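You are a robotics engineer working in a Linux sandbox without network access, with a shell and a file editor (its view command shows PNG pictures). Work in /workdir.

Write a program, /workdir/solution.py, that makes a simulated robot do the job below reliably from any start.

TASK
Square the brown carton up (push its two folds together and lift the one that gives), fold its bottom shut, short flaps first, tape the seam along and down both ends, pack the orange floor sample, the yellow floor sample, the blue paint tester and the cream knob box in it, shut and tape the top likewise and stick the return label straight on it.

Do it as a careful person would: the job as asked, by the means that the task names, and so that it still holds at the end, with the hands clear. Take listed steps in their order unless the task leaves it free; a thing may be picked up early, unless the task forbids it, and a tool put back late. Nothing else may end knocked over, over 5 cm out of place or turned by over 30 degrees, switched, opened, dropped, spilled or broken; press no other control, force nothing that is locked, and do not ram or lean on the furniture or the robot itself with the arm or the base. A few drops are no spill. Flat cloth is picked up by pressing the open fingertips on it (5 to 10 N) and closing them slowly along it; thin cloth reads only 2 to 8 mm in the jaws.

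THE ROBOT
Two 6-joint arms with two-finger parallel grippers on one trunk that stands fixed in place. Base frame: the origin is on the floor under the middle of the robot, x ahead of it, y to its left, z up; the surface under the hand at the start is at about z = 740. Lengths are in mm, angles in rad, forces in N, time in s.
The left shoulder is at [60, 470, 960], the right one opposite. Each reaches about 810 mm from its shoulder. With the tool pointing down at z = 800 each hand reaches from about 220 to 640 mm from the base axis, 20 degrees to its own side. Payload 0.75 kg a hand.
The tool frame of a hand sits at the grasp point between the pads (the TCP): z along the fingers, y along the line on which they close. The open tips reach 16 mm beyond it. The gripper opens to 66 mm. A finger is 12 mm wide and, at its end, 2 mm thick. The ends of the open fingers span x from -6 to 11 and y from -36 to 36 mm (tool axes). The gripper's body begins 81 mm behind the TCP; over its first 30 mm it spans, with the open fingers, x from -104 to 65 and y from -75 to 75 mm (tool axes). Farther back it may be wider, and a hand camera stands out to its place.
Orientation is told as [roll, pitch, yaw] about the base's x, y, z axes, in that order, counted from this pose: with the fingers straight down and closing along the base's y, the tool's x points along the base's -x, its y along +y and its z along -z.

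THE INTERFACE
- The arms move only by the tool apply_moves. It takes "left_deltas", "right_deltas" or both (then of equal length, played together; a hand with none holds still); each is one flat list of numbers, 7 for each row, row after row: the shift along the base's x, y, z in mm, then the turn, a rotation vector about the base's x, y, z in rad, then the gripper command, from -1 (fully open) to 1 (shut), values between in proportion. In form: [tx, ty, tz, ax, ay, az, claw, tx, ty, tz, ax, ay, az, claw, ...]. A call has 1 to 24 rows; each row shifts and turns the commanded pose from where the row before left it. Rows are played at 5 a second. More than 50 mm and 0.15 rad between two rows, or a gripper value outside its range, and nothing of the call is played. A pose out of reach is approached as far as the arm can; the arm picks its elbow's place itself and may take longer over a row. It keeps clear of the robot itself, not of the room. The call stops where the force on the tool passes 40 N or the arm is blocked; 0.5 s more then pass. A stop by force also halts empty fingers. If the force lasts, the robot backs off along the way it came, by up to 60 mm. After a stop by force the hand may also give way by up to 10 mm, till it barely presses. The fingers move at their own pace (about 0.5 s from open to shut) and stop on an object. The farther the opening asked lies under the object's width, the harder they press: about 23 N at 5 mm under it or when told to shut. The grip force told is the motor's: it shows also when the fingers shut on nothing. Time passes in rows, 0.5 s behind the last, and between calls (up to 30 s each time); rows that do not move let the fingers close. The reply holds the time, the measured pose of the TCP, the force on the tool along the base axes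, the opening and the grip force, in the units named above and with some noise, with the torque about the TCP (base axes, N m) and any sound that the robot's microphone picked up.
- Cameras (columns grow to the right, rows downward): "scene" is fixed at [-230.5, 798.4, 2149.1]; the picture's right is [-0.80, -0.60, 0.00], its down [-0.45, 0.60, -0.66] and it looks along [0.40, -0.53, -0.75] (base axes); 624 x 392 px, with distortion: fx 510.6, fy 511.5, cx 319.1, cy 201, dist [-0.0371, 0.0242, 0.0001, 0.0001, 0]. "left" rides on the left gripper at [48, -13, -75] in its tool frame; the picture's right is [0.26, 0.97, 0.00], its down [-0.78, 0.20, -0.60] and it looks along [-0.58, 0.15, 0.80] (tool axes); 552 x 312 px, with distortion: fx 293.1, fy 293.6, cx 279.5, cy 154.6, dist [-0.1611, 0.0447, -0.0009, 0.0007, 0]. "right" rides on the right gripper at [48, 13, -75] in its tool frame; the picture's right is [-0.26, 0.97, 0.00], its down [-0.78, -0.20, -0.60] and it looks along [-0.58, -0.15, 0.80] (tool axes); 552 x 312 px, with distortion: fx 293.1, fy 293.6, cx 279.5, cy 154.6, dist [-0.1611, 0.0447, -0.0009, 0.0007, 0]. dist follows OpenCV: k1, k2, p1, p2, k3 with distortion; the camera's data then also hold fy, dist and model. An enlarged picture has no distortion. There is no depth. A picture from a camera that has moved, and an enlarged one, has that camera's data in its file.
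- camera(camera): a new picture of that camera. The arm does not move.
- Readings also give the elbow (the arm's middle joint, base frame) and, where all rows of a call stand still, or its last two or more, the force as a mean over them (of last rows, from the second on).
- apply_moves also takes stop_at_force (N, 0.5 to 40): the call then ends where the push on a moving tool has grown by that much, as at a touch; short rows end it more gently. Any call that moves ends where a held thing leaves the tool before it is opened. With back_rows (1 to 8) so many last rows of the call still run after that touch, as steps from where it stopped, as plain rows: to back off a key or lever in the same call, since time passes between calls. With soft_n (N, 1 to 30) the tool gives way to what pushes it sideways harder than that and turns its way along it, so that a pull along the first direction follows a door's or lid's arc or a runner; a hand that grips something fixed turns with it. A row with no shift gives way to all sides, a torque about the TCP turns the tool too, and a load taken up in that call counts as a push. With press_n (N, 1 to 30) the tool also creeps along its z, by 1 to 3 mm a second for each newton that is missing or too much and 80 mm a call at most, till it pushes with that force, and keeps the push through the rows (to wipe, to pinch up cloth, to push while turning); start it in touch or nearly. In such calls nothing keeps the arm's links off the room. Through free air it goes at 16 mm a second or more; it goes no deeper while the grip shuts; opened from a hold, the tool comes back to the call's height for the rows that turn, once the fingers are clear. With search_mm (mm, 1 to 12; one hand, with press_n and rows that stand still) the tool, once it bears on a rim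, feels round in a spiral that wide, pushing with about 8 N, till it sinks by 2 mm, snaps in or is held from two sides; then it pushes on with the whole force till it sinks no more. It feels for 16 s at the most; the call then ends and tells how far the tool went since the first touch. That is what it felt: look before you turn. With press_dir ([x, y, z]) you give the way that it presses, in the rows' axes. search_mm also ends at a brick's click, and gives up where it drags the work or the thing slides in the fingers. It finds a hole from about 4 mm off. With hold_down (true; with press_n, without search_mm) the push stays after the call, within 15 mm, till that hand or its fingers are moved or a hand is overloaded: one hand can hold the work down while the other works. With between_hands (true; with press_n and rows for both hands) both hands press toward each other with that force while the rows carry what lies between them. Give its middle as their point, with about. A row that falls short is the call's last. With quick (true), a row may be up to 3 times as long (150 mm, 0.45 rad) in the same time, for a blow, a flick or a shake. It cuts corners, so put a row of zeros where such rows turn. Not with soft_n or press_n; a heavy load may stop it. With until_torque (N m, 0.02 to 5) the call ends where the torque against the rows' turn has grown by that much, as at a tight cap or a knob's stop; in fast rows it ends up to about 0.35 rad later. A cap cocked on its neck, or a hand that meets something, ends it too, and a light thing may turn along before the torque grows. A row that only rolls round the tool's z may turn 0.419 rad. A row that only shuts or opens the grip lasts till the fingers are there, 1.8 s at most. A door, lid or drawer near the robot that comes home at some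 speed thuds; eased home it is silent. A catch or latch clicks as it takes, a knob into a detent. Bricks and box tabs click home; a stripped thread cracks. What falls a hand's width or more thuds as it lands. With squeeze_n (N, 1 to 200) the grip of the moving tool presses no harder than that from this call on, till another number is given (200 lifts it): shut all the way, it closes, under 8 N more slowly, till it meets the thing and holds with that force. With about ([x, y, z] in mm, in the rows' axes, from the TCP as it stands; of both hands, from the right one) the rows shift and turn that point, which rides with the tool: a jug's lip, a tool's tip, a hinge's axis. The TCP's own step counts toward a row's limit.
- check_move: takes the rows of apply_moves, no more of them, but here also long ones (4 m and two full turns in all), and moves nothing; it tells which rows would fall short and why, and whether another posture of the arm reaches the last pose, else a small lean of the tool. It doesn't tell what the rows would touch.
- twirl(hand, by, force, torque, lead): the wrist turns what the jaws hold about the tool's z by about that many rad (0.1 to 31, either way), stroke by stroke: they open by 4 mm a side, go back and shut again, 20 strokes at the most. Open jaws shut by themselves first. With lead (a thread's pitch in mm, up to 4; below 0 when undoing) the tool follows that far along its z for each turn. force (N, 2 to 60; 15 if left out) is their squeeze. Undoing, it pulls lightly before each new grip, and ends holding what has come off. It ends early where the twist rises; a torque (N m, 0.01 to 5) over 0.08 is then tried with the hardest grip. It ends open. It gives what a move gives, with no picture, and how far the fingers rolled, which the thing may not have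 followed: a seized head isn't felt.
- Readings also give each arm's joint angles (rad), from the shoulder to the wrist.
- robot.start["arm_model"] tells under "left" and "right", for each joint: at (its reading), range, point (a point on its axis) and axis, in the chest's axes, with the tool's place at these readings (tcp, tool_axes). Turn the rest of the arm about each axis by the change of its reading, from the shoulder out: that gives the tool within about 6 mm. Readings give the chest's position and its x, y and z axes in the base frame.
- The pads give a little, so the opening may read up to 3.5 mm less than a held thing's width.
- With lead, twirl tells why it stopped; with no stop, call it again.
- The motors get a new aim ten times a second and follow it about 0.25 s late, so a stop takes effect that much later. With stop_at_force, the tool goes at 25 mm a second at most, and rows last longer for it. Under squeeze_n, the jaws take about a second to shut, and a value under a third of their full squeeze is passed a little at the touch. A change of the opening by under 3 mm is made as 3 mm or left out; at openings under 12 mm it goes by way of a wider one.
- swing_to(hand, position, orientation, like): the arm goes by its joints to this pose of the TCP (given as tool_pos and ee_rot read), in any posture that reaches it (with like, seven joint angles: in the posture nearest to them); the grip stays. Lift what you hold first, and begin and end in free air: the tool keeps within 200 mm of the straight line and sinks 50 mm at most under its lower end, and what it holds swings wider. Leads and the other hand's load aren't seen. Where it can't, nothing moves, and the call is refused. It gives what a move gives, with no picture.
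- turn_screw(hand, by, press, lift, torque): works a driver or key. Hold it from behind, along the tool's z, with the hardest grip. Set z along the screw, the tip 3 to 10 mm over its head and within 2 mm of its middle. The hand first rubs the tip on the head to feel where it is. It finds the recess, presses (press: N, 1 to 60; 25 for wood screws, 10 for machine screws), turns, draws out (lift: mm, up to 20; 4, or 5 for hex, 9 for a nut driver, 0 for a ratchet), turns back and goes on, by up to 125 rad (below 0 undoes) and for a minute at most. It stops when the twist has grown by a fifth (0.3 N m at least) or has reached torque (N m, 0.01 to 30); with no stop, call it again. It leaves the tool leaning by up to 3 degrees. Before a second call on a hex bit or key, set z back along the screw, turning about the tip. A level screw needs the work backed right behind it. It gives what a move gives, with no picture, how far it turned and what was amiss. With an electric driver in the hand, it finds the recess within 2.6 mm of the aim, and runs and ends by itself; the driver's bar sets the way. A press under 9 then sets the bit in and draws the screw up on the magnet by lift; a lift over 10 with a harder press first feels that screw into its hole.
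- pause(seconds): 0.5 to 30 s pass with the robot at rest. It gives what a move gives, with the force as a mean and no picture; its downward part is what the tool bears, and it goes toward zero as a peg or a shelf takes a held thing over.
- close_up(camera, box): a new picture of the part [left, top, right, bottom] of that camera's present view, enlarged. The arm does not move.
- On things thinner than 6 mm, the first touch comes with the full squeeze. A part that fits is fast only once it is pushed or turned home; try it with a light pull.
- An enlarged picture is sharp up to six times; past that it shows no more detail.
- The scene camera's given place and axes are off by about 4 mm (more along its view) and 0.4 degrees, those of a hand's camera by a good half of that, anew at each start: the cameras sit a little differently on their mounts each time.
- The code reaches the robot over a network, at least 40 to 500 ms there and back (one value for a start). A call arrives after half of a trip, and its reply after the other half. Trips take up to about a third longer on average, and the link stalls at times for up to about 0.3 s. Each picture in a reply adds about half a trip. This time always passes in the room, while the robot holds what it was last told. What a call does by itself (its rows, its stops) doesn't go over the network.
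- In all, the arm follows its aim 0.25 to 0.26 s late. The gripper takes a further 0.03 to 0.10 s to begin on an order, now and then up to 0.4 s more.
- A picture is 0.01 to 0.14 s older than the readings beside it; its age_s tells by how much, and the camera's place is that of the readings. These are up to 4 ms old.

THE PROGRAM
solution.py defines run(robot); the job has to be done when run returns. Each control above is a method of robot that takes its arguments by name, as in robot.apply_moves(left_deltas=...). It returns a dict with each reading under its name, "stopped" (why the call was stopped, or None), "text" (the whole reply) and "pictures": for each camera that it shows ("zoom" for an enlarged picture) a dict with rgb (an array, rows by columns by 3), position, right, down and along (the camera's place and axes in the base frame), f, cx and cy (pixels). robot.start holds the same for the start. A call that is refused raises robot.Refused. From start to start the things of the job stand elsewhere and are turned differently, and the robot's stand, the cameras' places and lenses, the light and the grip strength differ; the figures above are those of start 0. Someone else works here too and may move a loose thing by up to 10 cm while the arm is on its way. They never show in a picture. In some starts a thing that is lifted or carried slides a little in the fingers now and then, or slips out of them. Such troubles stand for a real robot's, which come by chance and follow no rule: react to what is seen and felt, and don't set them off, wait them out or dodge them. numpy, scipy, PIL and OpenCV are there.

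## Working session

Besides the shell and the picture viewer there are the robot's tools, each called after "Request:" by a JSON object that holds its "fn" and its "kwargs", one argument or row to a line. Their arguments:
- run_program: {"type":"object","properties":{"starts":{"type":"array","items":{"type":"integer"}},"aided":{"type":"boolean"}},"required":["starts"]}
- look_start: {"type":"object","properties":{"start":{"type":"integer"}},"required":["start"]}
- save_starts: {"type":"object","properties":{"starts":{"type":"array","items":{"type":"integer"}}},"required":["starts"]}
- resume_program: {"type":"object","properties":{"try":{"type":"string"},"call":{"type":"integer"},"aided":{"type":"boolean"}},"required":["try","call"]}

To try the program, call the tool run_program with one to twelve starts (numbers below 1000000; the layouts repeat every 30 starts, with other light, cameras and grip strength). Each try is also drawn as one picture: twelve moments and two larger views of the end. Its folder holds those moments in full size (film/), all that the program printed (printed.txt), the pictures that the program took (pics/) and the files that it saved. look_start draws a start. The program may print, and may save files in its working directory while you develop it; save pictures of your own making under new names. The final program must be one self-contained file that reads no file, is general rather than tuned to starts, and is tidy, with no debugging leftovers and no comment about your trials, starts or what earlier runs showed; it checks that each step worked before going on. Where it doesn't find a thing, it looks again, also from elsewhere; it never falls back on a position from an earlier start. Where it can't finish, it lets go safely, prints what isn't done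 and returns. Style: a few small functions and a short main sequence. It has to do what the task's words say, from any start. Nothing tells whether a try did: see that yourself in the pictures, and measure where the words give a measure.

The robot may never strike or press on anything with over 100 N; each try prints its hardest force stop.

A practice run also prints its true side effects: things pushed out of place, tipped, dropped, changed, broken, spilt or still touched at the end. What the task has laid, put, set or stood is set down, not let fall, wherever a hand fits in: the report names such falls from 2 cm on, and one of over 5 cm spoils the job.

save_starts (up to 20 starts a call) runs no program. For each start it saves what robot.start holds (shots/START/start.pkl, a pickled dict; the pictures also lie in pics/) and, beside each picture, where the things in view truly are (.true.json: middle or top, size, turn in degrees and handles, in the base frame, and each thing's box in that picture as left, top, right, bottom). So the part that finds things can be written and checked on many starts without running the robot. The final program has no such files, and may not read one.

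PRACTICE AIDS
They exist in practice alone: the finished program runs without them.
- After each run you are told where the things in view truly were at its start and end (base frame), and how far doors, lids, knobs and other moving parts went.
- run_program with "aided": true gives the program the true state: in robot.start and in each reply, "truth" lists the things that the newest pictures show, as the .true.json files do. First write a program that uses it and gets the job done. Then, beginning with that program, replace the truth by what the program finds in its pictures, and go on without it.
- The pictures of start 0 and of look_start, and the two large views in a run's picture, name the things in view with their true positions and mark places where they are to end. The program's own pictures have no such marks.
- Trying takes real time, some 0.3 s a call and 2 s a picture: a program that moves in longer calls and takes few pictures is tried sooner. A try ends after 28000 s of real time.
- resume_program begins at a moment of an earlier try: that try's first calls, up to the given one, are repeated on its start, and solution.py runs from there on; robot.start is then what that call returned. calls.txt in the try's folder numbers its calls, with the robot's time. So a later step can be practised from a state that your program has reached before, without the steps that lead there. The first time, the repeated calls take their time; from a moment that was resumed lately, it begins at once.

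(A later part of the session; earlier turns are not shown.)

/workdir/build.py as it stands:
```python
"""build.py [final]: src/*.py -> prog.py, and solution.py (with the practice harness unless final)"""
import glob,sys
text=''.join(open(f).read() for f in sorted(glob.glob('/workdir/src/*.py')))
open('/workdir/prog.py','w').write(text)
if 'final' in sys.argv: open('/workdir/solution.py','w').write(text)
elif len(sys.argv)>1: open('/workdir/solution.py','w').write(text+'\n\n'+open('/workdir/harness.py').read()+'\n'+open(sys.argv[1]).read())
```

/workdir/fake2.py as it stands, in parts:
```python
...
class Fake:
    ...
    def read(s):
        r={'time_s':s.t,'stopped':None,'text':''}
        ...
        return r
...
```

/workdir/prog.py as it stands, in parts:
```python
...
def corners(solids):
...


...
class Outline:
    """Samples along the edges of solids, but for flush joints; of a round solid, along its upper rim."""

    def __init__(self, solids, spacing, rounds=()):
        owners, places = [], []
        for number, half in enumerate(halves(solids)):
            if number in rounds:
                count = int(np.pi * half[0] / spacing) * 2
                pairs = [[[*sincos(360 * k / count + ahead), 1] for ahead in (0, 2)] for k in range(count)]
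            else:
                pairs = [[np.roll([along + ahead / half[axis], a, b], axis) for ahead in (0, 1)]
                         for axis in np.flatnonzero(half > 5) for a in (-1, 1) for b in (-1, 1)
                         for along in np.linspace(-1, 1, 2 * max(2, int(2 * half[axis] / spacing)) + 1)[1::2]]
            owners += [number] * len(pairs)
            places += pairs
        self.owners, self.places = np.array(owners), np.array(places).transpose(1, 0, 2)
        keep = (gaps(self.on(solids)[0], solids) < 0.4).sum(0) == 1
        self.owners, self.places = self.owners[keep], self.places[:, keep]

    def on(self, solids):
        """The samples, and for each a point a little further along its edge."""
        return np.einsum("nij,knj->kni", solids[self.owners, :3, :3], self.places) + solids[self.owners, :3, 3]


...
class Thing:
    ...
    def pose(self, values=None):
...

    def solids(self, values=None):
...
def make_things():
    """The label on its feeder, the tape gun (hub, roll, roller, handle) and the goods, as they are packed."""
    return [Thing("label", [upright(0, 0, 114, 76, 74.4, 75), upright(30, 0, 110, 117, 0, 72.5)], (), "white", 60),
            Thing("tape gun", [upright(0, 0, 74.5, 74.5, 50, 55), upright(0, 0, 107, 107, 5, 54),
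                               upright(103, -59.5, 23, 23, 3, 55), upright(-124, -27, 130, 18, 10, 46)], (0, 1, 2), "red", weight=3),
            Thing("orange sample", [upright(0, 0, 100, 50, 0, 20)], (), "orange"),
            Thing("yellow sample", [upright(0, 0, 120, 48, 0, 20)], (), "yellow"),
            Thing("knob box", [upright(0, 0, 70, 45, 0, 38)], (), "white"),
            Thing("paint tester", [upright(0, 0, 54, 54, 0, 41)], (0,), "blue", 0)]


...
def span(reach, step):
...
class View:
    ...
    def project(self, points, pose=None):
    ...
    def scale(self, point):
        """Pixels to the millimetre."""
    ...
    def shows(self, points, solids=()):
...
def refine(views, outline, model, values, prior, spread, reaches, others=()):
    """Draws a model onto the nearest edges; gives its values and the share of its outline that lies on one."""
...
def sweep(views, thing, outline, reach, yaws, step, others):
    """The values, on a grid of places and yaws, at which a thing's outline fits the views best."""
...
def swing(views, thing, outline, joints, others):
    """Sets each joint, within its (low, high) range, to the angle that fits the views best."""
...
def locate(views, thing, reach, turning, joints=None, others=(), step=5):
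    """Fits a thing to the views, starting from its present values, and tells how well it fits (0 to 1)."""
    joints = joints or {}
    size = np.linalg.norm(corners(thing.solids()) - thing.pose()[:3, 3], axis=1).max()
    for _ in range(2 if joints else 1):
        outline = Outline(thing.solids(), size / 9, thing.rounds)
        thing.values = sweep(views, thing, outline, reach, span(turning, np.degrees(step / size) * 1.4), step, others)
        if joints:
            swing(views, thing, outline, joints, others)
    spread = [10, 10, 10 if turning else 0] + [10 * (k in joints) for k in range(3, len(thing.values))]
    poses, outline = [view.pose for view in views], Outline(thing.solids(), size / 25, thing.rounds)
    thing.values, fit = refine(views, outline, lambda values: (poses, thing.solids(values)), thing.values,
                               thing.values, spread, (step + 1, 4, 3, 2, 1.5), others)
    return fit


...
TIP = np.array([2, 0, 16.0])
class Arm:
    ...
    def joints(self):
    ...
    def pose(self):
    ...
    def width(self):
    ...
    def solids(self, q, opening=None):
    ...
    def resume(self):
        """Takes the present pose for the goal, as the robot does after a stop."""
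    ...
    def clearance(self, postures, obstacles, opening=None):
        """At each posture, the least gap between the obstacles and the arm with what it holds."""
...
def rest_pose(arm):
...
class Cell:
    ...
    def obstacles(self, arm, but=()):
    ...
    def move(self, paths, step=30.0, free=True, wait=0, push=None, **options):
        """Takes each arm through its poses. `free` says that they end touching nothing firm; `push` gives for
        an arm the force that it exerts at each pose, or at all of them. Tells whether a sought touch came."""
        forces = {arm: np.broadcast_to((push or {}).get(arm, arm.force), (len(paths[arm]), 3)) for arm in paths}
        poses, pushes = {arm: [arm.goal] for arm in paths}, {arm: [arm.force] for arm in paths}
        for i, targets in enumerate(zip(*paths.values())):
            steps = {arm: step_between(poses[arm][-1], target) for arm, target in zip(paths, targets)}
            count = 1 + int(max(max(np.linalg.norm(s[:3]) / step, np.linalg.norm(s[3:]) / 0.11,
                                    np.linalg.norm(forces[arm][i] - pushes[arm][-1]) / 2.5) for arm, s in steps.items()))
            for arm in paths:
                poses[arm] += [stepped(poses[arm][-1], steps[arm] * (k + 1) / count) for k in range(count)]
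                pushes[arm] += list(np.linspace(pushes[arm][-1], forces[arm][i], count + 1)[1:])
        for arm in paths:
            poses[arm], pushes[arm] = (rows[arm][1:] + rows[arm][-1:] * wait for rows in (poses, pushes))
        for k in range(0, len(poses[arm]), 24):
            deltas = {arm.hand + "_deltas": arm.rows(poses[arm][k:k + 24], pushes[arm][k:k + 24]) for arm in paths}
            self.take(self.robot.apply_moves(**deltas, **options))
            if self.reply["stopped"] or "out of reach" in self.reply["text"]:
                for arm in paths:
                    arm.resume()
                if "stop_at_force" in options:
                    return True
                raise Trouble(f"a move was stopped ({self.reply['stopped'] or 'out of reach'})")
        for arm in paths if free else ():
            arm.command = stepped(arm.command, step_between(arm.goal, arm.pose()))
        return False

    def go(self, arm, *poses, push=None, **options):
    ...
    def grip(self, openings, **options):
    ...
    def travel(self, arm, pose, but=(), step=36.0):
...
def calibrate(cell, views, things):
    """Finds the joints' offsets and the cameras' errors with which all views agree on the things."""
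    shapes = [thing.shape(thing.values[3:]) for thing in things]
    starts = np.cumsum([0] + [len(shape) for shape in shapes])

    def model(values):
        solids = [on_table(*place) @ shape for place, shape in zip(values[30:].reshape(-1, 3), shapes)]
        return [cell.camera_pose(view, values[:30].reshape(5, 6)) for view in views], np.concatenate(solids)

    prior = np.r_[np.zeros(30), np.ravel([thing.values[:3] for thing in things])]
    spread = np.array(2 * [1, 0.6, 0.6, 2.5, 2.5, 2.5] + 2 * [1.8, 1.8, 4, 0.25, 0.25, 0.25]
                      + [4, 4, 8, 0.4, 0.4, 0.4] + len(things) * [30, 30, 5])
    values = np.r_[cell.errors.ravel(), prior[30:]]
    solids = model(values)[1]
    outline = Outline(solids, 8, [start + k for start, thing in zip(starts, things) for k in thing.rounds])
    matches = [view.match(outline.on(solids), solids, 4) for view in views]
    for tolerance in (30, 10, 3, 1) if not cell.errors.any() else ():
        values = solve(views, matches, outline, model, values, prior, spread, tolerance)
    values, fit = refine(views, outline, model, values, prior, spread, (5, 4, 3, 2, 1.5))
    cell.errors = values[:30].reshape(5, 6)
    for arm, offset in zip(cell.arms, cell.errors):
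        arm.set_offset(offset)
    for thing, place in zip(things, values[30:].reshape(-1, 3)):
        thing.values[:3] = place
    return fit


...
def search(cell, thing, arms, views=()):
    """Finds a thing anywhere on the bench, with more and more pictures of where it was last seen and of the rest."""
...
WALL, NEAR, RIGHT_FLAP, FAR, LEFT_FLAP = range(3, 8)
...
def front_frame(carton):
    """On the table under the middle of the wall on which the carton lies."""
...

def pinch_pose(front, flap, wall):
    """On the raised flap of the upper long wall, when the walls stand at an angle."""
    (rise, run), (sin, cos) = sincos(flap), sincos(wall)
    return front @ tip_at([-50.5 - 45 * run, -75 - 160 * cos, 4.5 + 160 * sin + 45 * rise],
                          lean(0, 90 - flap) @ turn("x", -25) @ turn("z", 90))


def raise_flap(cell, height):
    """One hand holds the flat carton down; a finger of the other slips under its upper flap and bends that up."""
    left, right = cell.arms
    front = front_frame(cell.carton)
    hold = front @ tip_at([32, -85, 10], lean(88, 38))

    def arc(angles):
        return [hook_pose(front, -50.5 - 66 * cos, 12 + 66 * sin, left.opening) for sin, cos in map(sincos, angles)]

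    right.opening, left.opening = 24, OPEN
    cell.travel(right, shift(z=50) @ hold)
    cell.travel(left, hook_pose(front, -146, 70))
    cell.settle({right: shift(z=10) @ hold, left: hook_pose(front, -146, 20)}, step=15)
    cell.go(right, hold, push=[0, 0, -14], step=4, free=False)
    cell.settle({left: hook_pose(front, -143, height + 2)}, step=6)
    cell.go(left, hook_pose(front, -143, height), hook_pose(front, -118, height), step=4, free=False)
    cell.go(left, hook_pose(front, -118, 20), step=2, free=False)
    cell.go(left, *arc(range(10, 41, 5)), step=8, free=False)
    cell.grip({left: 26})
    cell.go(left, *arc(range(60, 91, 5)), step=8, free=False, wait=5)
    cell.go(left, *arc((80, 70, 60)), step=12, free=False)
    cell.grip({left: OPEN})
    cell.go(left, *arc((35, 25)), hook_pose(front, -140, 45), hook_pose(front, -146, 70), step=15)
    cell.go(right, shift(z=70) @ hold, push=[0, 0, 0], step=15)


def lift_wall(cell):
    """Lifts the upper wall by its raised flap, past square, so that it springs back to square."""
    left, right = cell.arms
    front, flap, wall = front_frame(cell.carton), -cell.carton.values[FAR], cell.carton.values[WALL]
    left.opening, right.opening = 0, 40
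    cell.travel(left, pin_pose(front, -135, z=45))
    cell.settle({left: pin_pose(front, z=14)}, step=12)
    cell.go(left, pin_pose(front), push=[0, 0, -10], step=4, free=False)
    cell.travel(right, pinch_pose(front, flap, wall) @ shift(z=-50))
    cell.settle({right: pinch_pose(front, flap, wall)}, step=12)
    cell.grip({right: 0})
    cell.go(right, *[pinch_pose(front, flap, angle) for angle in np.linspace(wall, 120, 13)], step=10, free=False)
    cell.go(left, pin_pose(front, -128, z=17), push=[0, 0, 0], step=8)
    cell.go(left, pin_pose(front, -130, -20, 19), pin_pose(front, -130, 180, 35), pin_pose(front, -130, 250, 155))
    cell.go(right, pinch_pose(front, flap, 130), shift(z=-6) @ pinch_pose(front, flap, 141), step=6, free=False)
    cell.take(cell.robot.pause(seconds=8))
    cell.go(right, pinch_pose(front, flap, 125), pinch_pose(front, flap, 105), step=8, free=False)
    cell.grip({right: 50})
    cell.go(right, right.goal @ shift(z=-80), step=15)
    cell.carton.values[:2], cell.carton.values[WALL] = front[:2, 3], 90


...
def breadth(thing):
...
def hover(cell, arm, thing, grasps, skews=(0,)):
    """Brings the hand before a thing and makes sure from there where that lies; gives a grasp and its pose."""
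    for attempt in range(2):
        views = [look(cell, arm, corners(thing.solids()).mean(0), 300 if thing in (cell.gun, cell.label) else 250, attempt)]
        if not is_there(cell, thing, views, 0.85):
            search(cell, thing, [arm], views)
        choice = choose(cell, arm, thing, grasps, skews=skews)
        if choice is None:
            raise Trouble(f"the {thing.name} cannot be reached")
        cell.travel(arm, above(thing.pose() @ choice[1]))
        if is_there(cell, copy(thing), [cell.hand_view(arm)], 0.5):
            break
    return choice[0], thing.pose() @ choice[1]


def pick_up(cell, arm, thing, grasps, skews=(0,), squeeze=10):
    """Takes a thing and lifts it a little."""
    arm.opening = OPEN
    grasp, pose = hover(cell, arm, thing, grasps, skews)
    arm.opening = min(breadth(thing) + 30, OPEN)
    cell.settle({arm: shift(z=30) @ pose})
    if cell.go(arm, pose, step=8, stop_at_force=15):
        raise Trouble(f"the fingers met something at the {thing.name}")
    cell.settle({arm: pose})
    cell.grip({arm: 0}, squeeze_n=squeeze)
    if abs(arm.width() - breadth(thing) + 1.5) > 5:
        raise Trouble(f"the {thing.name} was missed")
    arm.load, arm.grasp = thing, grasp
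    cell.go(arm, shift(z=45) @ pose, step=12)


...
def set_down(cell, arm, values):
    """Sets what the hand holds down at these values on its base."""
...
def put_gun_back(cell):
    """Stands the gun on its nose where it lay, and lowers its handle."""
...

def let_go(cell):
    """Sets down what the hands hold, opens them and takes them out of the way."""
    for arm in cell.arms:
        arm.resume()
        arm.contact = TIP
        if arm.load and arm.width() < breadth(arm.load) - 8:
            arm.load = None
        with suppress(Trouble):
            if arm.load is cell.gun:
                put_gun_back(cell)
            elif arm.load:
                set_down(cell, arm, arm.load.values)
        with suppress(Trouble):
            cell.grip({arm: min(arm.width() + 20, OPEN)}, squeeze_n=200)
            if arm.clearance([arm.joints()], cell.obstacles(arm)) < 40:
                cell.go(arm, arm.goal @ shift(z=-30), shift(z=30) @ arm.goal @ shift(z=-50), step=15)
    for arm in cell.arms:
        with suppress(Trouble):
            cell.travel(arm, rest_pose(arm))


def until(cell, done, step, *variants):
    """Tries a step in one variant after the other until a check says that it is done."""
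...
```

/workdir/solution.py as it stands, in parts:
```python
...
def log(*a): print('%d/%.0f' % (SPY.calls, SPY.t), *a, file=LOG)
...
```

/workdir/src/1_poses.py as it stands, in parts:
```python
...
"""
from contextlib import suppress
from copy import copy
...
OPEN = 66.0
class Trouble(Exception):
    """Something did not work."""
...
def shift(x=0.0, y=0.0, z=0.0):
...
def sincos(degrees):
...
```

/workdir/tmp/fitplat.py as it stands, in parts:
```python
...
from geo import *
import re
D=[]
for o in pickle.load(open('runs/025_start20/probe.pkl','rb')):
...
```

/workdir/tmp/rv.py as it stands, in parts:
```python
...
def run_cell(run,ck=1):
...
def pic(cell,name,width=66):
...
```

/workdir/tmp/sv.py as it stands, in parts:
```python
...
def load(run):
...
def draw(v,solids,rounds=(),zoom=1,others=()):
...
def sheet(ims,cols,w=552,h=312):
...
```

```bash
cd /workdir; echo == 0; grep -v search runs/078_start0/log.txt | cut -c1-190 | tail -n +3; echo == 12;  grep -v search runs/078_start12/log.txt | cut -c1-190 | tail -12
```

```text
== 0
66/197 is_there knob box fit 0.97 [635. 181. -88.] miss [-0.  3.  1.]
68/202 is_there knob box fit 0.93 [635. 181. -87.] miss [0. 3. 2.]
75/213 pick_up knob box l err[ -3.   2. -10.] w46 r err[ 0.  2. -3.] w66
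82/227 set_down [330 355 -90]
85/234 is_there orange sample fit 0.82 [318. 173. -78.] miss [-1.  1.  0.]
89/243 is_there orange sample fit 0.53 [318. 172. -78.] miss [-1.  0.  0.]
98/256 pick_up orange sample l err[ 3. -3.  1.] w50 r err[ 0.  3. -4.] w66
104/271 set_down [430 370   0]
106/274 is_there yellow sample fit 0.97 [456.  95.  50.] miss [0. 2. 0.]
108/279 is_there yellow sample fit 0.35 [456.  95.  50.] miss [0. 2. 0.]
110/285 is_there yellow sample fit 0.97 [456.  95.  51.] miss [-0.  2.  1.]
112/291 is_there yellow sample fit 0.41 [456.  95.  51.] miss [-0.  2.  1.]
119/302 pick_up yellow sample l err[-0. -1. -9.] w48 r err[ 0.  2. -4.] w66
126/315 set_down [570 370   0]
128/317 is_there paint tester fit 0.70 [ 626. -151.    1.] miss [-1. -1.  0.]
130/321 is_there paint tester fit 0.76 [ 622. -148.    0.] miss [-5.  2.  0.]
138/333 pick_up paint tester l err[ 6. -2.  5.] w62 r err[ 1.  4. -8.] w51
145/348 set_down [380 -40 100]
148/358 is_there paint tester fit 0.87 [373. -28. 100.] miss [-1.  3.  0.]
150/363 is_there paint tester fit 0.81 [377. -28. 100.] miss [3. 3. 0.]
157/374 pick_up paint tester l err[-1.  1. -9.] w53 r err[ 2.  1. 13.] w66
164/388 set_down [450 280  90]
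165/389 == checkpoint 2 after lay the goods ready
170/399 watch_carton fit 0.98 [ 391. -185.   11.    2.    0.    0.    0.    0.] | [ 374. -108.  742.] -79.0/0 lw:2
181/423 slide   l err[ 2. -3.  5.] w0 r err[ 1.  2. -7.] w0 | [463.  57. 742.] -89.0/0 lw:2
185/431 watch_carton fit 0.98 [464. -21.   1.   2.   0.   0.   0.   0.] | [463.  57. 742.] -89.0/0 lw:2
202/469 raise_flap   l err[-5.  4. -5.] w66 r err[-2.  1. -7.] w24 | [458.  51. 742.] -87.0/0 bbf:-34 lw:2
206/478 watch_carton fit 0.96 [462. -27.   4.   2.   0.   0. -32.   0.] | [458.  51. 742.] -87.0/0 bbf:-34 lw:2
228/547 lift_wall   l err[ 3. -3. 16.] w0 r err[-0. -1. -1.] w50 | [454.  43. 742.] -88.0/0 bbf:-31 lw:93
234/568 watch_carton fit 0.96 [453.  48.   3.  92.   0.   0. -31.   0.] | [454.  43. 742.] -88.0/0 bbf:-31 lw:93
235/571 == checkpoint 3 after square the carton
250/608 stand_up   l err[ 0. -3. -4.] w44 r err[-1.  1. -2.] w44 | [312. -50. 871.] -92.0/90 bbf:-31 lbf:-1 lw:92 rbf:-1
254/617 watch_carton fit 0.98 [395. -49.  -2.  92.   2.  -2. -33.  -2.] | [312. -50. 871.] -92.0/90 bbf:-31 btf:1 lbf:-1 lw:92 rbf:-1
255/620 == checkpoint 4 after stand it up
263/644 fold_short_flaps   l err[ 4.  1. -3.] w66 r err[-1.  1.  2.] w66 | [309. -45. 871.] -92.0/90 bbf:-31 btf:1 lbf:96 lw:90 rbf:96
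267/652 watch_carton fit 0.92 [392. -47.  -2.  92.   2.  96. -33.  97.] | [309. -45. 871.] -92.0/90 bbf:-31 ftf:1 lbf:96 lw:90 rbf:96
285/697 fold_long_flaps   l err[ 3. -1. -0.] w66 r err[ 5. -5.  4.] w28 | [ 321. -128.  871.] -53.0/90 bbf:90 fbf:90 ftf:1 lbf:96 lw:88 rbf:95
286/699 == checkpoint 5 after fold its bottom
289/706 is_there tape gun fit 0.88 [ 579. -478.   -6.] miss [-1.  6.  1.]
292/716 is_there tape gun fit 0.81 [ 585. -483.   -6.] miss [5. 1. 1.]
300/728 pick_up TROUBLE the tape gun was missed
300/728 STOP in tape its bottom Trouble('the tape gun was missed') 
308/749 let_go
== 12
133/309 slide   l err[ 3.  3. -3.] w0 r err[ 5.  2. -1.] w0 | [462.  71. 742.] -93.0/0 lw:2
137/316 watch_carton fit 0.97 [455. -10.  -3.   2.   0.   0.   0.   0.] | [462.  71. 742.] -93.0/0 lw:2
156/354 raise_flap   l err[ -5.   5. -10.] w66 r err[ -1.  -3. -10.] w24 | [459.  60. 742.] -92.0/0 bbf:-30 lw:2
160/362 watch_carton fit 0.97 [454. -21.  -2.   2.   0.   0. -28.   0.] | [459.  60. 742.] -92.0/0 bbf:-30 lw:2
168/389   ~ right hand out of reach, approached as far as the arm can: row 17 (row 17: the arm would meet the robot's body; short by 9.0 mm and 0.052 rad) ['lift_wall:992', 'travel:684']
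168/389 lift_wall TROUBLE a move was stopped (out of reach)
170/393   ~ left hand out of reach, approached as far as the arm can: row 2 (row 2: the arm would meet the robot's body; short by 8.0 mm and 0.0 rad) ['square_up:1526', 'let_go:1474']
172/396   ~ right hand out of reach, approached as far as the arm can: row 1 (row 1: the arm would meet the robot's body; short by 8.0 mm and 0.0 rad) ['square_up:1526', 'let_go:1474']
177/421 let_go
186/436 watch_carton fit 0.40 [454. -21.  -2.   2.   0.   0. -28.   0.] | [500.  77. 742.] -100.0/0 bbf:-30 lw:2
186/436 STOP in square the carton Trouble('the carton is not as expected') 
191/456 let_go
```

```bash
cd /workdir; sed -n '/^300/,$p' runs/078_start0/calls.txt | head -3 | cut -c1-300; grep -E "^ *(29[5-9]|300|301)\b" runs/078_start0/calls.txt | cut -c1-260; grep -E "^ *(16[5-9]|17[0-2])\b" runs/078_start12/calls.txt | cut -c1-200; sed -n 990,993p solution.py; tail -8 runs/078_start9/log.txt | cut -c1-190;  cut -c1-150 runs/078_start20/log.txt; ls runs/078_start12/film runs/078_start0/pics | tail -30 | tr '\n' ' '
```

```text
300 727.5 s apply_moves
301 727.9 s close_up
302 729.8 s apply_moves
295 720.4 s apply_moves
296 722.4 s apply_moves
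297 723.5 s apply_moves
298 724.6 s apply_moves
299 725.8 s apply_moves
300 727.5 s apply_moves
301 727.9 s close_up
165 373.3 s apply_moves
166 379.2 s apply_moves
167 384.9 s apply_moves
168 389.2 s apply_moves
169 391.8 s apply_moves
170 393.0 s apply_moves
171 394.8 s apply_moves
172 395.7 s apply_moves
    cell.settle({left: pin_pose(front, z=14)}, step=12)
    cell.go(left, pin_pose(front), push=[0, 0, -10], step=4, free=False)
    cell.travel(right, pinch_pose(front, flap, wall) @ shift(z=-50))
    cell.settle({right: pinch_pose(front, flap, wall)}, step=12)
227/526 watch_carton fit 0.92 [395. -48.  -2.  91.   1.  95. -30.  96.] | [310. -43. 871.] -92.0/90 bbf:-31 lbf:95 lw:90 rbf:95
245/568 fold_long_flaps   l err[ 0.  1. -1.] w65 r err[ 1. -4.  6.] w28 | [ 329. -128.  871.] -52.0/90 bbf:90 fbf:89 lbf:95 lw:88 rbf:94
246/569 == checkpoint 5 after fold its bottom
248/573 is_there tape gun fit 0.94 [ 462. -339.   -1.] miss [-2. -1. -0.]
251/582 is_there tape gun fit 0.69 [ 462. -340.   -1.] miss [-2. -2. -0.]
257/590 pick_up TROUBLE the tape gun was missed
257/590 STOP in tape its bottom Trouble('the tape gun was missed') 
265/609 let_go
53/146 search label [ 643. -200.    0.] miss [-5. -0.  0.]
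53/146 search tape gun [ 483. -304.    5.] miss [-6.  1.  0.]
53/146 search orange sample [301. 294.  31.] miss [-3. -4.  2.]
53/146 search yellow sample [412. 275.  88.] miss [-4. -0.  0.]
53/146 search knob box [479. 366. -83.] miss [-5. -0.  0.]
73/200 search TROUBLE the paint tester was not found
73/200 survey TROUBLE the paint tester was not found
73/200 STOP in find the things Trouble('the paint tester was not found') 
79/213 let_go
298_right.json 298_right.png 307_zoom.json 307_zoom.png 309_left.json 309_left.png 312_right.json 312_right.png 331_zoom.json 331_zoom.png 335_right.json 335_right.png 338_right.json 338_right.png 348_zoom.json 348_zoom.png  runs/078_start12/film: 00_0s.png 01_26s.png 02_49s.png 03_77s.png 04_104s.png 05_127s.png 06_170s.png 07_207s.png 08_261s.png 09_325s.png 10_385s.png 11_456s.png 
```

View /workdir/runs/078_start12/film.png

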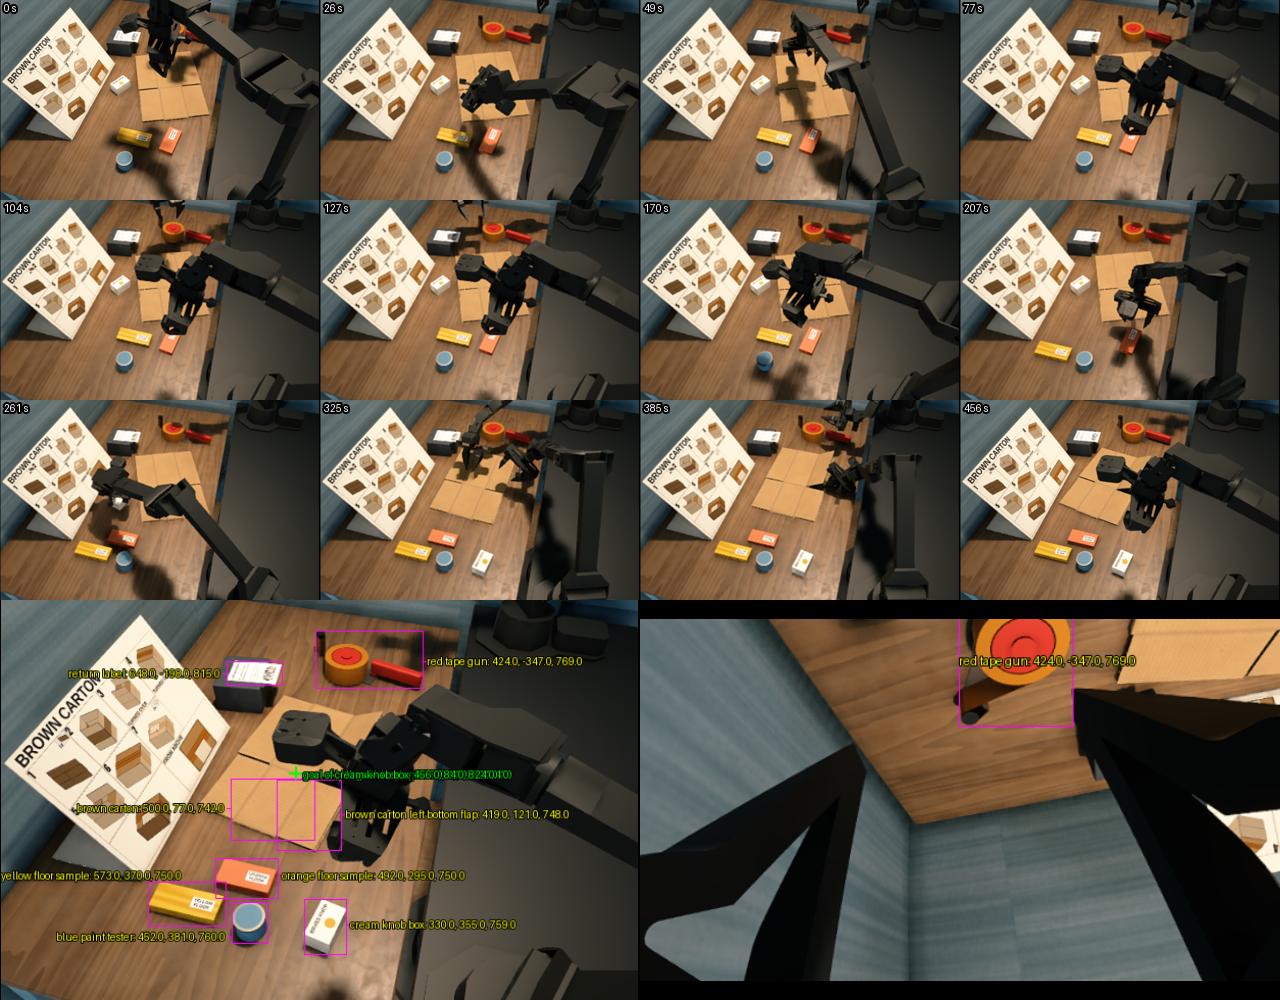

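```bash
cd /workdir; grep -h -o "w[ =]*[0-9.]*" runs/061*/printed.txt | sort | uniq -c | sort -rn | head -5; tail -5 runs/061*/printed.txt | cut -c1-250; cd tmp; cat > t20.py <<'E'
from rv import *
ims=[]
for run,names in (('078_start0',None),('078_start9',None)):
    cell=run_cell(run); th=cell.goods[3]; L=[]
    for f in sorted(glob.glob(f'/workdir/runs/{run}/pics/*.png')):
        n=os.path.basename(f)[:-4]
        if 'scene' in n or 'zoom' in n: continue
        v=pic(cell,n); c=corners(th.solids())
        if v.shows(c).all(): L.append((-v.scale(c[0]),n,v))
    for _,n,v in sorted(L,key=lambda l:l[0])[:4]:
        v0=th.values.copy(); g=locate([v],th,12,0,step=4); u=v.project(corners(th.solids())).mean(0); r=int(55*v.scale(th.pose()[:3,3])); print(run,n,'%.2f'%g,th.values-v0)
        im=draw(v,th.solids(),(0,),5); x,y=(u*5).astype(int); im=cv2.copyMakeBorder(im,500,500,500,500,0); ims.append(im[y+500-5*r:y+500+5*r,x+500-5*r:x+500+5*r]); th.values=v0
sheet(ims,4,300,300)
E
python3 t20.py
```

```text
     16 w
      5 w 21.7
      3 w 23.2
      2 w 23.3
      2 w 22.3
(127, -50, 20) read [  6.5 123.6 -40.6] F [ 6. 11.  2.] w 23.2  true [ -1.  141.2 -43.4] beta 16 None None None  bbf:90 btf:2 fbf:90  lw:88
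(132, -50, 5) read [  8.8 131.8 -32.8] F [3. 9. 6.] w 23.3  true [  0.9 150.7 -29.6] beta -0 None None None  bbf:90 btf:2 fbf:90  lw:88
(135, -60, 5) read [  8.2 143.1 -38.1] F [ 3.  7. 14.] w 23.3  true [ -2.8 162.9 -33.9] beta -1 None None None  bbf:90 btf:2 fbf:90  lw:88
(170, -50, 15) read [  0.4 165.5 -49.2] F [-5. -6. -6.] w 22.3  true [  0.1 170.  -48.9] beta 14 None None None  bbf:90 btf:2 fbf:90  lw:88
(200, 30, 15) read [  3.  195.7  29. ] F [-7. -7. -8.] w 22.2 heard: snap true [  2.8 199.6  29.1] beta 14 None None None  bbf:90 btf:2 fbf:90  lw:88
078_start0 159_right 0.68 [-1.7  0.6  0. ]
078_start0 086_right 0.89 [-6.8 -1.6  0. ]
078_start0 073_right 0.85 [-7.8  1.   0. ]
078_start0 018_left 0.59 [4.1 3.7 0. ]
078_start9 116_left 0.33 [-4.3 -3.5  0. ]
078_start9 097_left 0.94 [0.3 0.  0. ]
078_start9 175_left 0.39 [-3.3 -2.3  0. ]
078_start9 201_left 0.53 [-2.5 -8.1  0. ]
```

View /workdir/tmp/a.png

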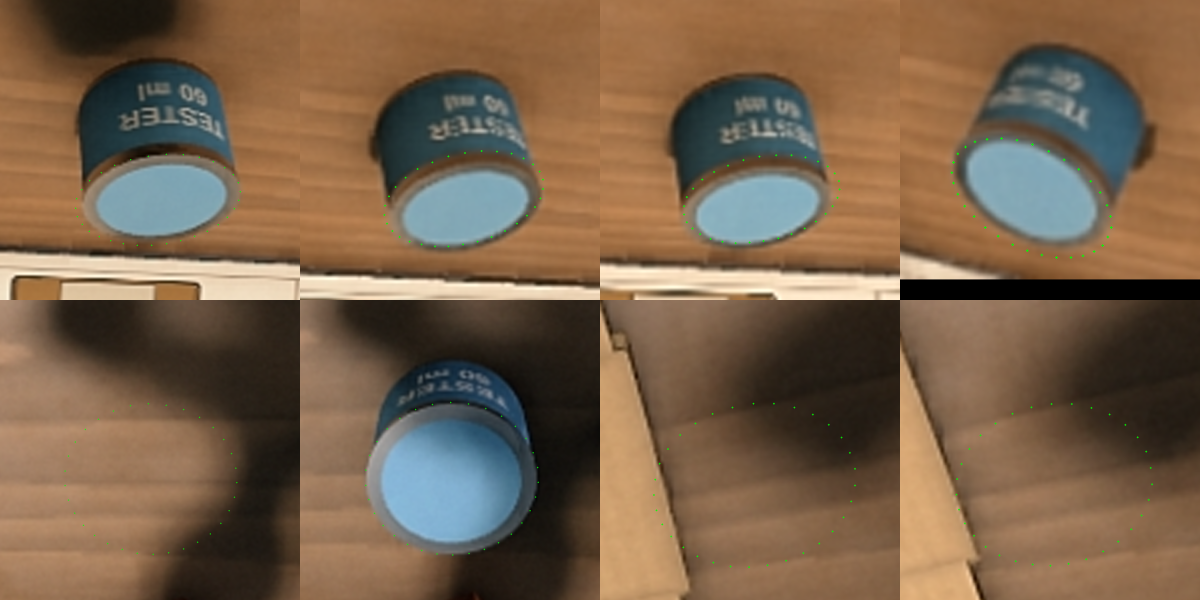

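```bash
cd /workdir; cat > tmp/ed.py <<'E'
def sub(f,a,b,n=1):
    import glob
    f=glob.glob('/workdir/src/%s_*.py'%f)[0] if str(f).isdigit() else '/workdir/'+f
    s=open(f).read(); assert s.count(a)==n,(f,a,s.count(a)); open(f,'w').write(s.replace(a,b))
def redef(f,name,text):
    """replaces a top-level function"""
    import glob,re
    f=glob.glob('/workdir/src/%s_*.py'%f)[0]; s=open(f).read()
    m=re.search(r'^(def|class) %s\b.*?(?=\n\n\n|\n?\Z)'%name,s,re.S|re.M); assert m,name
    open(f,'w').write(s[:m.start()]+text.strip('\n')+s[m.end():])
E
cd tmp; python3 - <<'E'
from ed import *
sub(2,'''    """Samples along the edges of solids, but for flush joints; of a round solid, along its upper rim."""''',
'''    """Samples along the edges of solids, but for flush joints. A round solid has a ring on its top instead,
    for which `rounds` gives the share of its width."""''')
sub(2,"pairs = [[[*sincos(360 * k / count + ahead), 1] for ahead in (0, 2)] for k in range(count)]",
"pairs = [[[*np.multiply(rounds[number], sincos(360 * k / count + ahead)), 1] for ahead in (0, 2)]\n                         for k in range(count)]")
sub(2,'''(0, 1, 2), "red"''','''{0: 1, 1: 1, 2: 1}, "red"''')
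sub(2,'''(0,), "blue"''','''{0: 0.83}, "blue"''')
sub(5,"outline = Outline(solids, 8, [start + k for start, thing in zip(starts, things) for k in thing.rounds])",
"outline = Outline(solids, 8, {start + k: thing.rounds[k] for start, thing in zip(starts, things) for k in thing.rounds})")
sub(7,"if abs(arm.width() - breadth(thing) + 1.5) > 5:","if abs(arm.width() - breadth(thing)) > 7:")
sub(7,"views, 0.85)","views, 0.8)")
sub(4,'''            if self.reply["stopped"] or "out of reach" in self.reply["text"]:
                for arm in paths:
                    arm.resume()
                if "stop_at_force" in options:
                    return True
                raise Trouble(f"a move was stopped ({self.reply['stopped'] or 'out of reach'})")
''','''            short = max(map(float, re.findall(r"short by ([\\d.]+) mm", self.reply["text"])), default=0)
            if self.reply["stopped"] or short > 20:
                for arm in paths:
                    arm.resume()
                if self.reply["stopped"] and "stop_at_force" in options:
                    return True
                raise Trouble(f"a move was stopped ({self.reply['stopped'] or 'out of reach'})")
''')
sub(1,"from contextlib","import re\nfrom contextlib")
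sub(6,'''def pinch_pose(front, flap, wall):
    """On the raised flap of the upper long wall, when the walls stand at an angle."""''','''def pinch_pose(front, wall, flap=38):
    """On the raised flap of the upper long wall, when the walls stand at an angle."""''')
sub(6,"front, flap, wall = front_frame(cell.carton), -cell.carton.values[FAR], cell.carton.values[WALL]","front, wall = front_frame(cell.carton), cell.carton.values[WALL]")
sub(6,"pinch_pose(front, flap, ","pinch_pose(front, ",7)
sub(6,"arc(range(60, 91, 5))","arc(range(60, 101, 5))")
sub(6,"arc((80, 70, 60))","arc((85, 70, 60))")
redef(9,'let_go','''
def let_go(cell):
    """Sets down what the hands hold, opens them and takes them out of the way."""
    for arm in cell.arms:
        if arm.load and arm.width() < breadth(arm.load) - 8:
            arm.load = None
        with suppress(Trouble):
            if arm.load is cell.gun:
                put_gun_back(cell)
            elif arm.load:
                set_down(cell, arm, arm.load.values)
        with suppress(Trouble):
            pinching = arm.opening == 0 and arm.width() > 1
            cell.go(arm, arm.pose(), push=[0, 0, 0], step=8, free=False)
            cell.grip({arm: min(arm.width() + 20, OPEN)}, squeeze_n=200)
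            if arm.clearance([arm.joints()], cell.obstacles(arm)) < 40:
                cell.go(arm, shift(z=10 if pinching else 50) @ arm.goal @ shift(z=-50 * pinching), step=12)
        arm.contact = TIP
    for arm in cell.arms:
        with suppress(Trouble):
            cell.travel(arm, rest_pose(arm))
''')
E
cd ..; python3 build.py tmp/e0.py; cd tmp; python3 t20.py; grep -h "short by" ../runs/*/log.txt | head -2 | cut -c1-200
```

```text
078_start0 159_right 0.92 [-5.5 -0.7  0. ]
078_start0 086_right 0.94 [-2.3  0.8  0. ]
078_start0 073_right 0.94 [-3.5  0.7  0. ]
078_start0 018_left 0.94 [-0.3  4.6  0. ]
078_start9 116_left 0.39 [-5.7  1.1  0. ]
078_start9 097_left 0.61 [-3.9 -0.1  0. ]
078_start9 175_left 0.52 [-5.4 -3.4  0. ]
078_start9 201_left 0.56 [ 12.8 -12.    0. ]
118/298   ~ right hand out of reach, approached as far as the arm can: row 6 (row 6: the arm is stretched; short by 11.0 mm and 0.017 rad) ['clear_bench:1491', 'let_go:1458']
123/306   ~ right hand out of reach, approached as far as the arm can: row 5 (row 5: the arm is stretched; short by 11.0 mm and 0.017 rad) ['let_go:1458']
```

```bash
cd /workdir/tmp; python3 - <<'E'
from ed import *
sub(2,'''A round solid has a ring on its top instead,
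    for which `rounds` gives the share of its width."""''','''A round solid has rings on its top instead,
    for which `rounds` gives the shares of its width."""''')
sub(2,"pairs = [[[*np.multiply(rounds[number], sincos(360 * k / count + ahead)), 1] for ahead in (0, 2)]\n                         for k in range(count)]",
"pairs = [[[*np.multiply(share, sincos(360 * k / count + ahead)), 1] for ahead in (0, 2)]\n                         for share in rounds[number] for k in range(count)]")
sub(2,'''{0: 1, 1: 1, 2: 1}, "red"''','''{0: [1], 1: [1], 2: [1]}, "red"''')
sub(2,'''{0: 0.83}, "blue"''','''{0: [0.83, 1]}, "blue"''')
E
sed -i 's/(0,),5)/th.rounds,5)/' t20.py; cd ..; python3 build.py tmp/e0.py; cd tmp; python3 t20.py
```

```text
078_start0 159_right 0.90 [-5.5 -0.2  0. ]
078_start0 086_right 0.93 [-3.1  0.7  0. ]
078_start0 073_right 0.90 [-3.7  1.4  0. ]
078_start0 018_left 0.79 [-0.3  4.7  0. ]
078_start9 116_left 0.35 [-6.6 -0.1  0. ]
078_start9 097_left 0.73 [-3.7  0.1  0. ]
078_start9 175_left 0.42 [-3.9 -3.4  0. ]
078_start9 201_left 0.47 [ -4.8 -12.7   0. ]
```

```bash
cd /workdir/tmp; cat > t21.py <<'E'
from rv import *
ims=[]
cell=run_cell('078_start9'); th=cell.goods[3]; v=pic(cell,'097_left'); v0=th.values.copy()
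for d in ((0,0),(-4,0),(4,0),(0,4)):
    vals,g=refine([v],Outline(th.solids(),2,th.rounds),lambda x:([v.pose],th.solids(x)),v0+[*d,0],v0,[10,10,0],(5,4,3,2,1.5)); print(d,g,vals-v0)
u=v.project(corners(th.solids())).mean(0); r=int(45*v.scale(th.pose()[:3,3]))
for f in (0,1):
    if f: locate([v],th,12,0,step=4)
    im=draw(v,th.solids(),th.rounds,5); x,y=(u*5).astype(int); ims.append(im[y-5*r:y+5*r,x-5*r:x+5*r])
sheet(ims,2,350,350)
E
python3 t21.py
```

```text
(0, 0) 0.9710982658959537 [ 0.3 -0.1  0. ]
(-4, 0) 0.7052023121387283 [-3.7  0.1  0. ]
(4, 0) 0.9710982658959537 [ 0.7 -0.4  0. ]
(0, 4) 0.7052023121387283 [-0.2  4.4  0. ]
```

View /workdir/tmp/a.png

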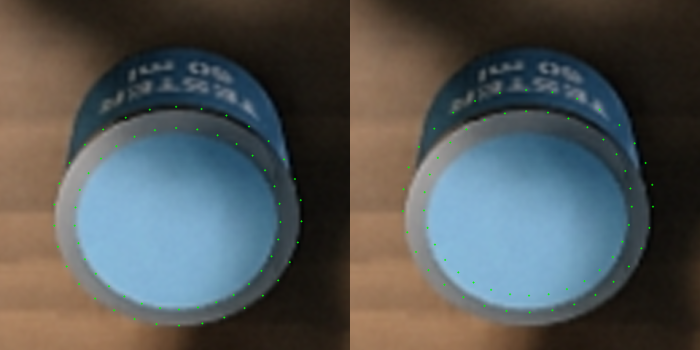

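```bash
cd /workdir/tmp; python3 - <<'E'
from ed import *
sub(3,'''    for _ in range(2 if joints else 1):
        outline = Outline(thing.solids(), size / 9, thing.rounds)
        thing.values = sweep(views, thing, outline, reach, span(turning, np.degrees(step / size) * 1.4), step, others)
        if joints:
            swing(views, thing, outline, joints, others)
''','''    pace = 1.4 * np.degrees(step / size)
    for _ in range(2 if joints else 1):
        outline = Outline(thing.solids(), size / 9, thing.rounds)
        thing.values = sweep(views, thing, outline, reach, span(turning, pace), step, others)
        if joints:
            swing(views, thing, outline, joints, others)
    thing.values = sweep(views, thing, outline, 1.5 * step, span(min(turning, pace), pace / 2), step / 3, others)
''')
E
cd ..; python3 build.py tmp/e0.py; cd tmp; python3 t20.py
```

```text
078_start0 159_right 0.92 [-1.5  1.5  0. ]
078_start0 086_right 0.88 [-1.7  0.8  0. ]
078_start0 073_right 0.86 [-2.2  1.3  0. ]
078_start0 018_left 0.79 [-0.3  4.7  0. ]
078_start9 116_left 0.37 [-8.4 -1.3  0. ]
078_start9 097_left 0.97 [ 0.3 -0.1  0. ]
078_start9 175_left 0.40 [-2.4 -3.5  0. ]
078_start9 201_left 0.44 [-0.7 -9.1  0. ]
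```

```bash
cd /workdir; cat > tmp/go.sh <<'E'
#!/bin/bash
# go.sh [run ckpt [last]] : builds solution.py for a resume
cd /workdir; echo -n > tmp/e0.py
[ -n "$1" ] && { d=$(ls -d runs/$1); echo "RESUME='/workdir/$d/ckpt_$2.pkl'" >> tmp/e0.py; grep "== checkpoint $2 " $d/log.txt; }
[ -n "$3" ] && echo "LAST=$3" >> tmp/e0.py
python3 build.py tmp/e0.py
E
chmod +x tmp/go.sh; tmp/go.sh 078_start9 5
```

```text
246/569 == checkpoint 5 after fold its bottom
```

Request:
{"fn": "resume_program", "kwargs": {
  "try": "078_start9",
  "call": 246,
  "aided": true
}}

```text
start 9: the program ran to its end; ended at 1322 s after 332 calls; force stops 1, the hardest at 46 N; side effects: orange floor sample was let fall 2 cm into its place; picture: runs/079_start9/film.png
truly, at the start (base frame, mm): brown carton middle [407.0, 27.0, 742.0], turned -94.0 degrees; orange floor sample middle [570.0, 204.0, 750.0], turned -65.0 degrees; brown carton inside top [362.0, 30.0, 823.0], turned -94.0 degrees; yellow floor sample middle [320.0, 301.0, 750.0], turned -70.0 degrees; blue paint tester middle [453.0, 229.0, 760.0], turned -92.0 degrees; cream knob box middle [475.0, 313.0, 759.0], turned -174.0 degrees; return label middle [642.0, -227.0, 815.0], turned -79.0 degrees; brown carton back bottom flap middle [305.0, -126.0, 751.0], turned to 0.0 degrees (shut 90.0, open 0.0); brown carton back wall middle [396.0, -132.0, 751.0], turned to 178.0 degrees (shut 90.0, open 0.0); brown carton front bottom flap middle [316.0, 33.0, 742.0], turned to 0.0 degrees (shut 90.0, open 0.0); brown carton left bottom flap middle [322.0, 63.0, 748.0], turned to 0.0 degrees (shut 90.0, open 0.0); brown carton back top flap middle [487.0, -138.0, 751.0], turned to 0.0 degrees (shut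 90.0, open 0.0); brown carton left wall middle [409.0, 57.0, 748.0], turned to 2.0 degrees (shut 90.0, open 0.0); brown carton front top flap middle [498.0, 21.0, 742.0], turned to 0.0 degrees (shut 90.0, open 0.0); brown carton left top flap middle [496.0, 52.0, 748.0], turned to 0.0 degrees (shut 90.0, open 0.0); red tape gun middle [426.0, -347.0, 769.0], turned -1.0 degrees
truly, at the end (base frame, mm): brown carton middle [476.0, 29.0, 792.0], turned -75.0 degrees; return label middle [643.0, -227.0, 815.0], turned -79.0 degrees; red tape gun middle [432.0, -339.0, 769.0], turned -3.0 degrees; brown carton left wall middle [369.0, 114.0, 792.0], turned to 87.7 degrees (shut 90.0, open 0.0); brown carton left top flap middle [381.0, 75.0, 836.0], turned to 94.5 degrees (shut 90.0, open 0.0); brown carton right top flap middle [415.0, -64.0, 836.0], turned to 94.0 degrees (shut 90.0, open 0.0); brown carton right wall middle [426.0, -103.0, 792.0], turned to 87.7 degrees (shut 90.0, open 0.0)
truly, parts that move: brown carton back bottom flap turns from 90 (shut) to 0 (open) degrees: 0 at the start, -69 to 90.4 on the way, 90 at the end; brown carton back wall turns from 90 (shut) to 0 (open) degrees: 178 at the start, 45 to 178 on the way, 92.3 at the end; brown carton front bottom flap turns from 90 (shut) to 0 (open) degrees: 0 at the start, -0.1 to 90.4 on the way, 90 at the end; brown carton left bottom flap turns from 90 (shut) to 0 (open) degrees: 0 at the start, -14.2 to 166.9 on the way, 89.7 at the end; brown carton back top flap turns from 90 (shut) to 0 (open) degrees: 0 at the start, -4.3 to 90.4 on the way, 90.1 at the end; brown carton left wall turns from 90 (shut) to 0 (open) degrees: 2 at the start, 2 to 135 on the way, 87.7 at the end; brown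 carton front top flap turns from 90 (shut) to 0 (open) degrees: 0 at the start, -1.5 to 90.4 on the way, 90.3 at the end; brown carton left top flap turns from 90 (shut) to 0 (open) degrees: 0 at the start, -13.4 to 166.1 on the way, 94.5 at the end
([True, True, True, True, True, True, True, True, True, True], [False, False, False, False, False, False, True, False, False, True])
([True, True, True, True, True, True, True, True, True, True], [False, False, False, False, False, False, True, False, False, False])
STOP in label it a move was stopped (stopped in row 8 (right hand): the force on the tool passed its limit at 46 N (the readings are from after the stop); the commanded pose is now the measured one)
```

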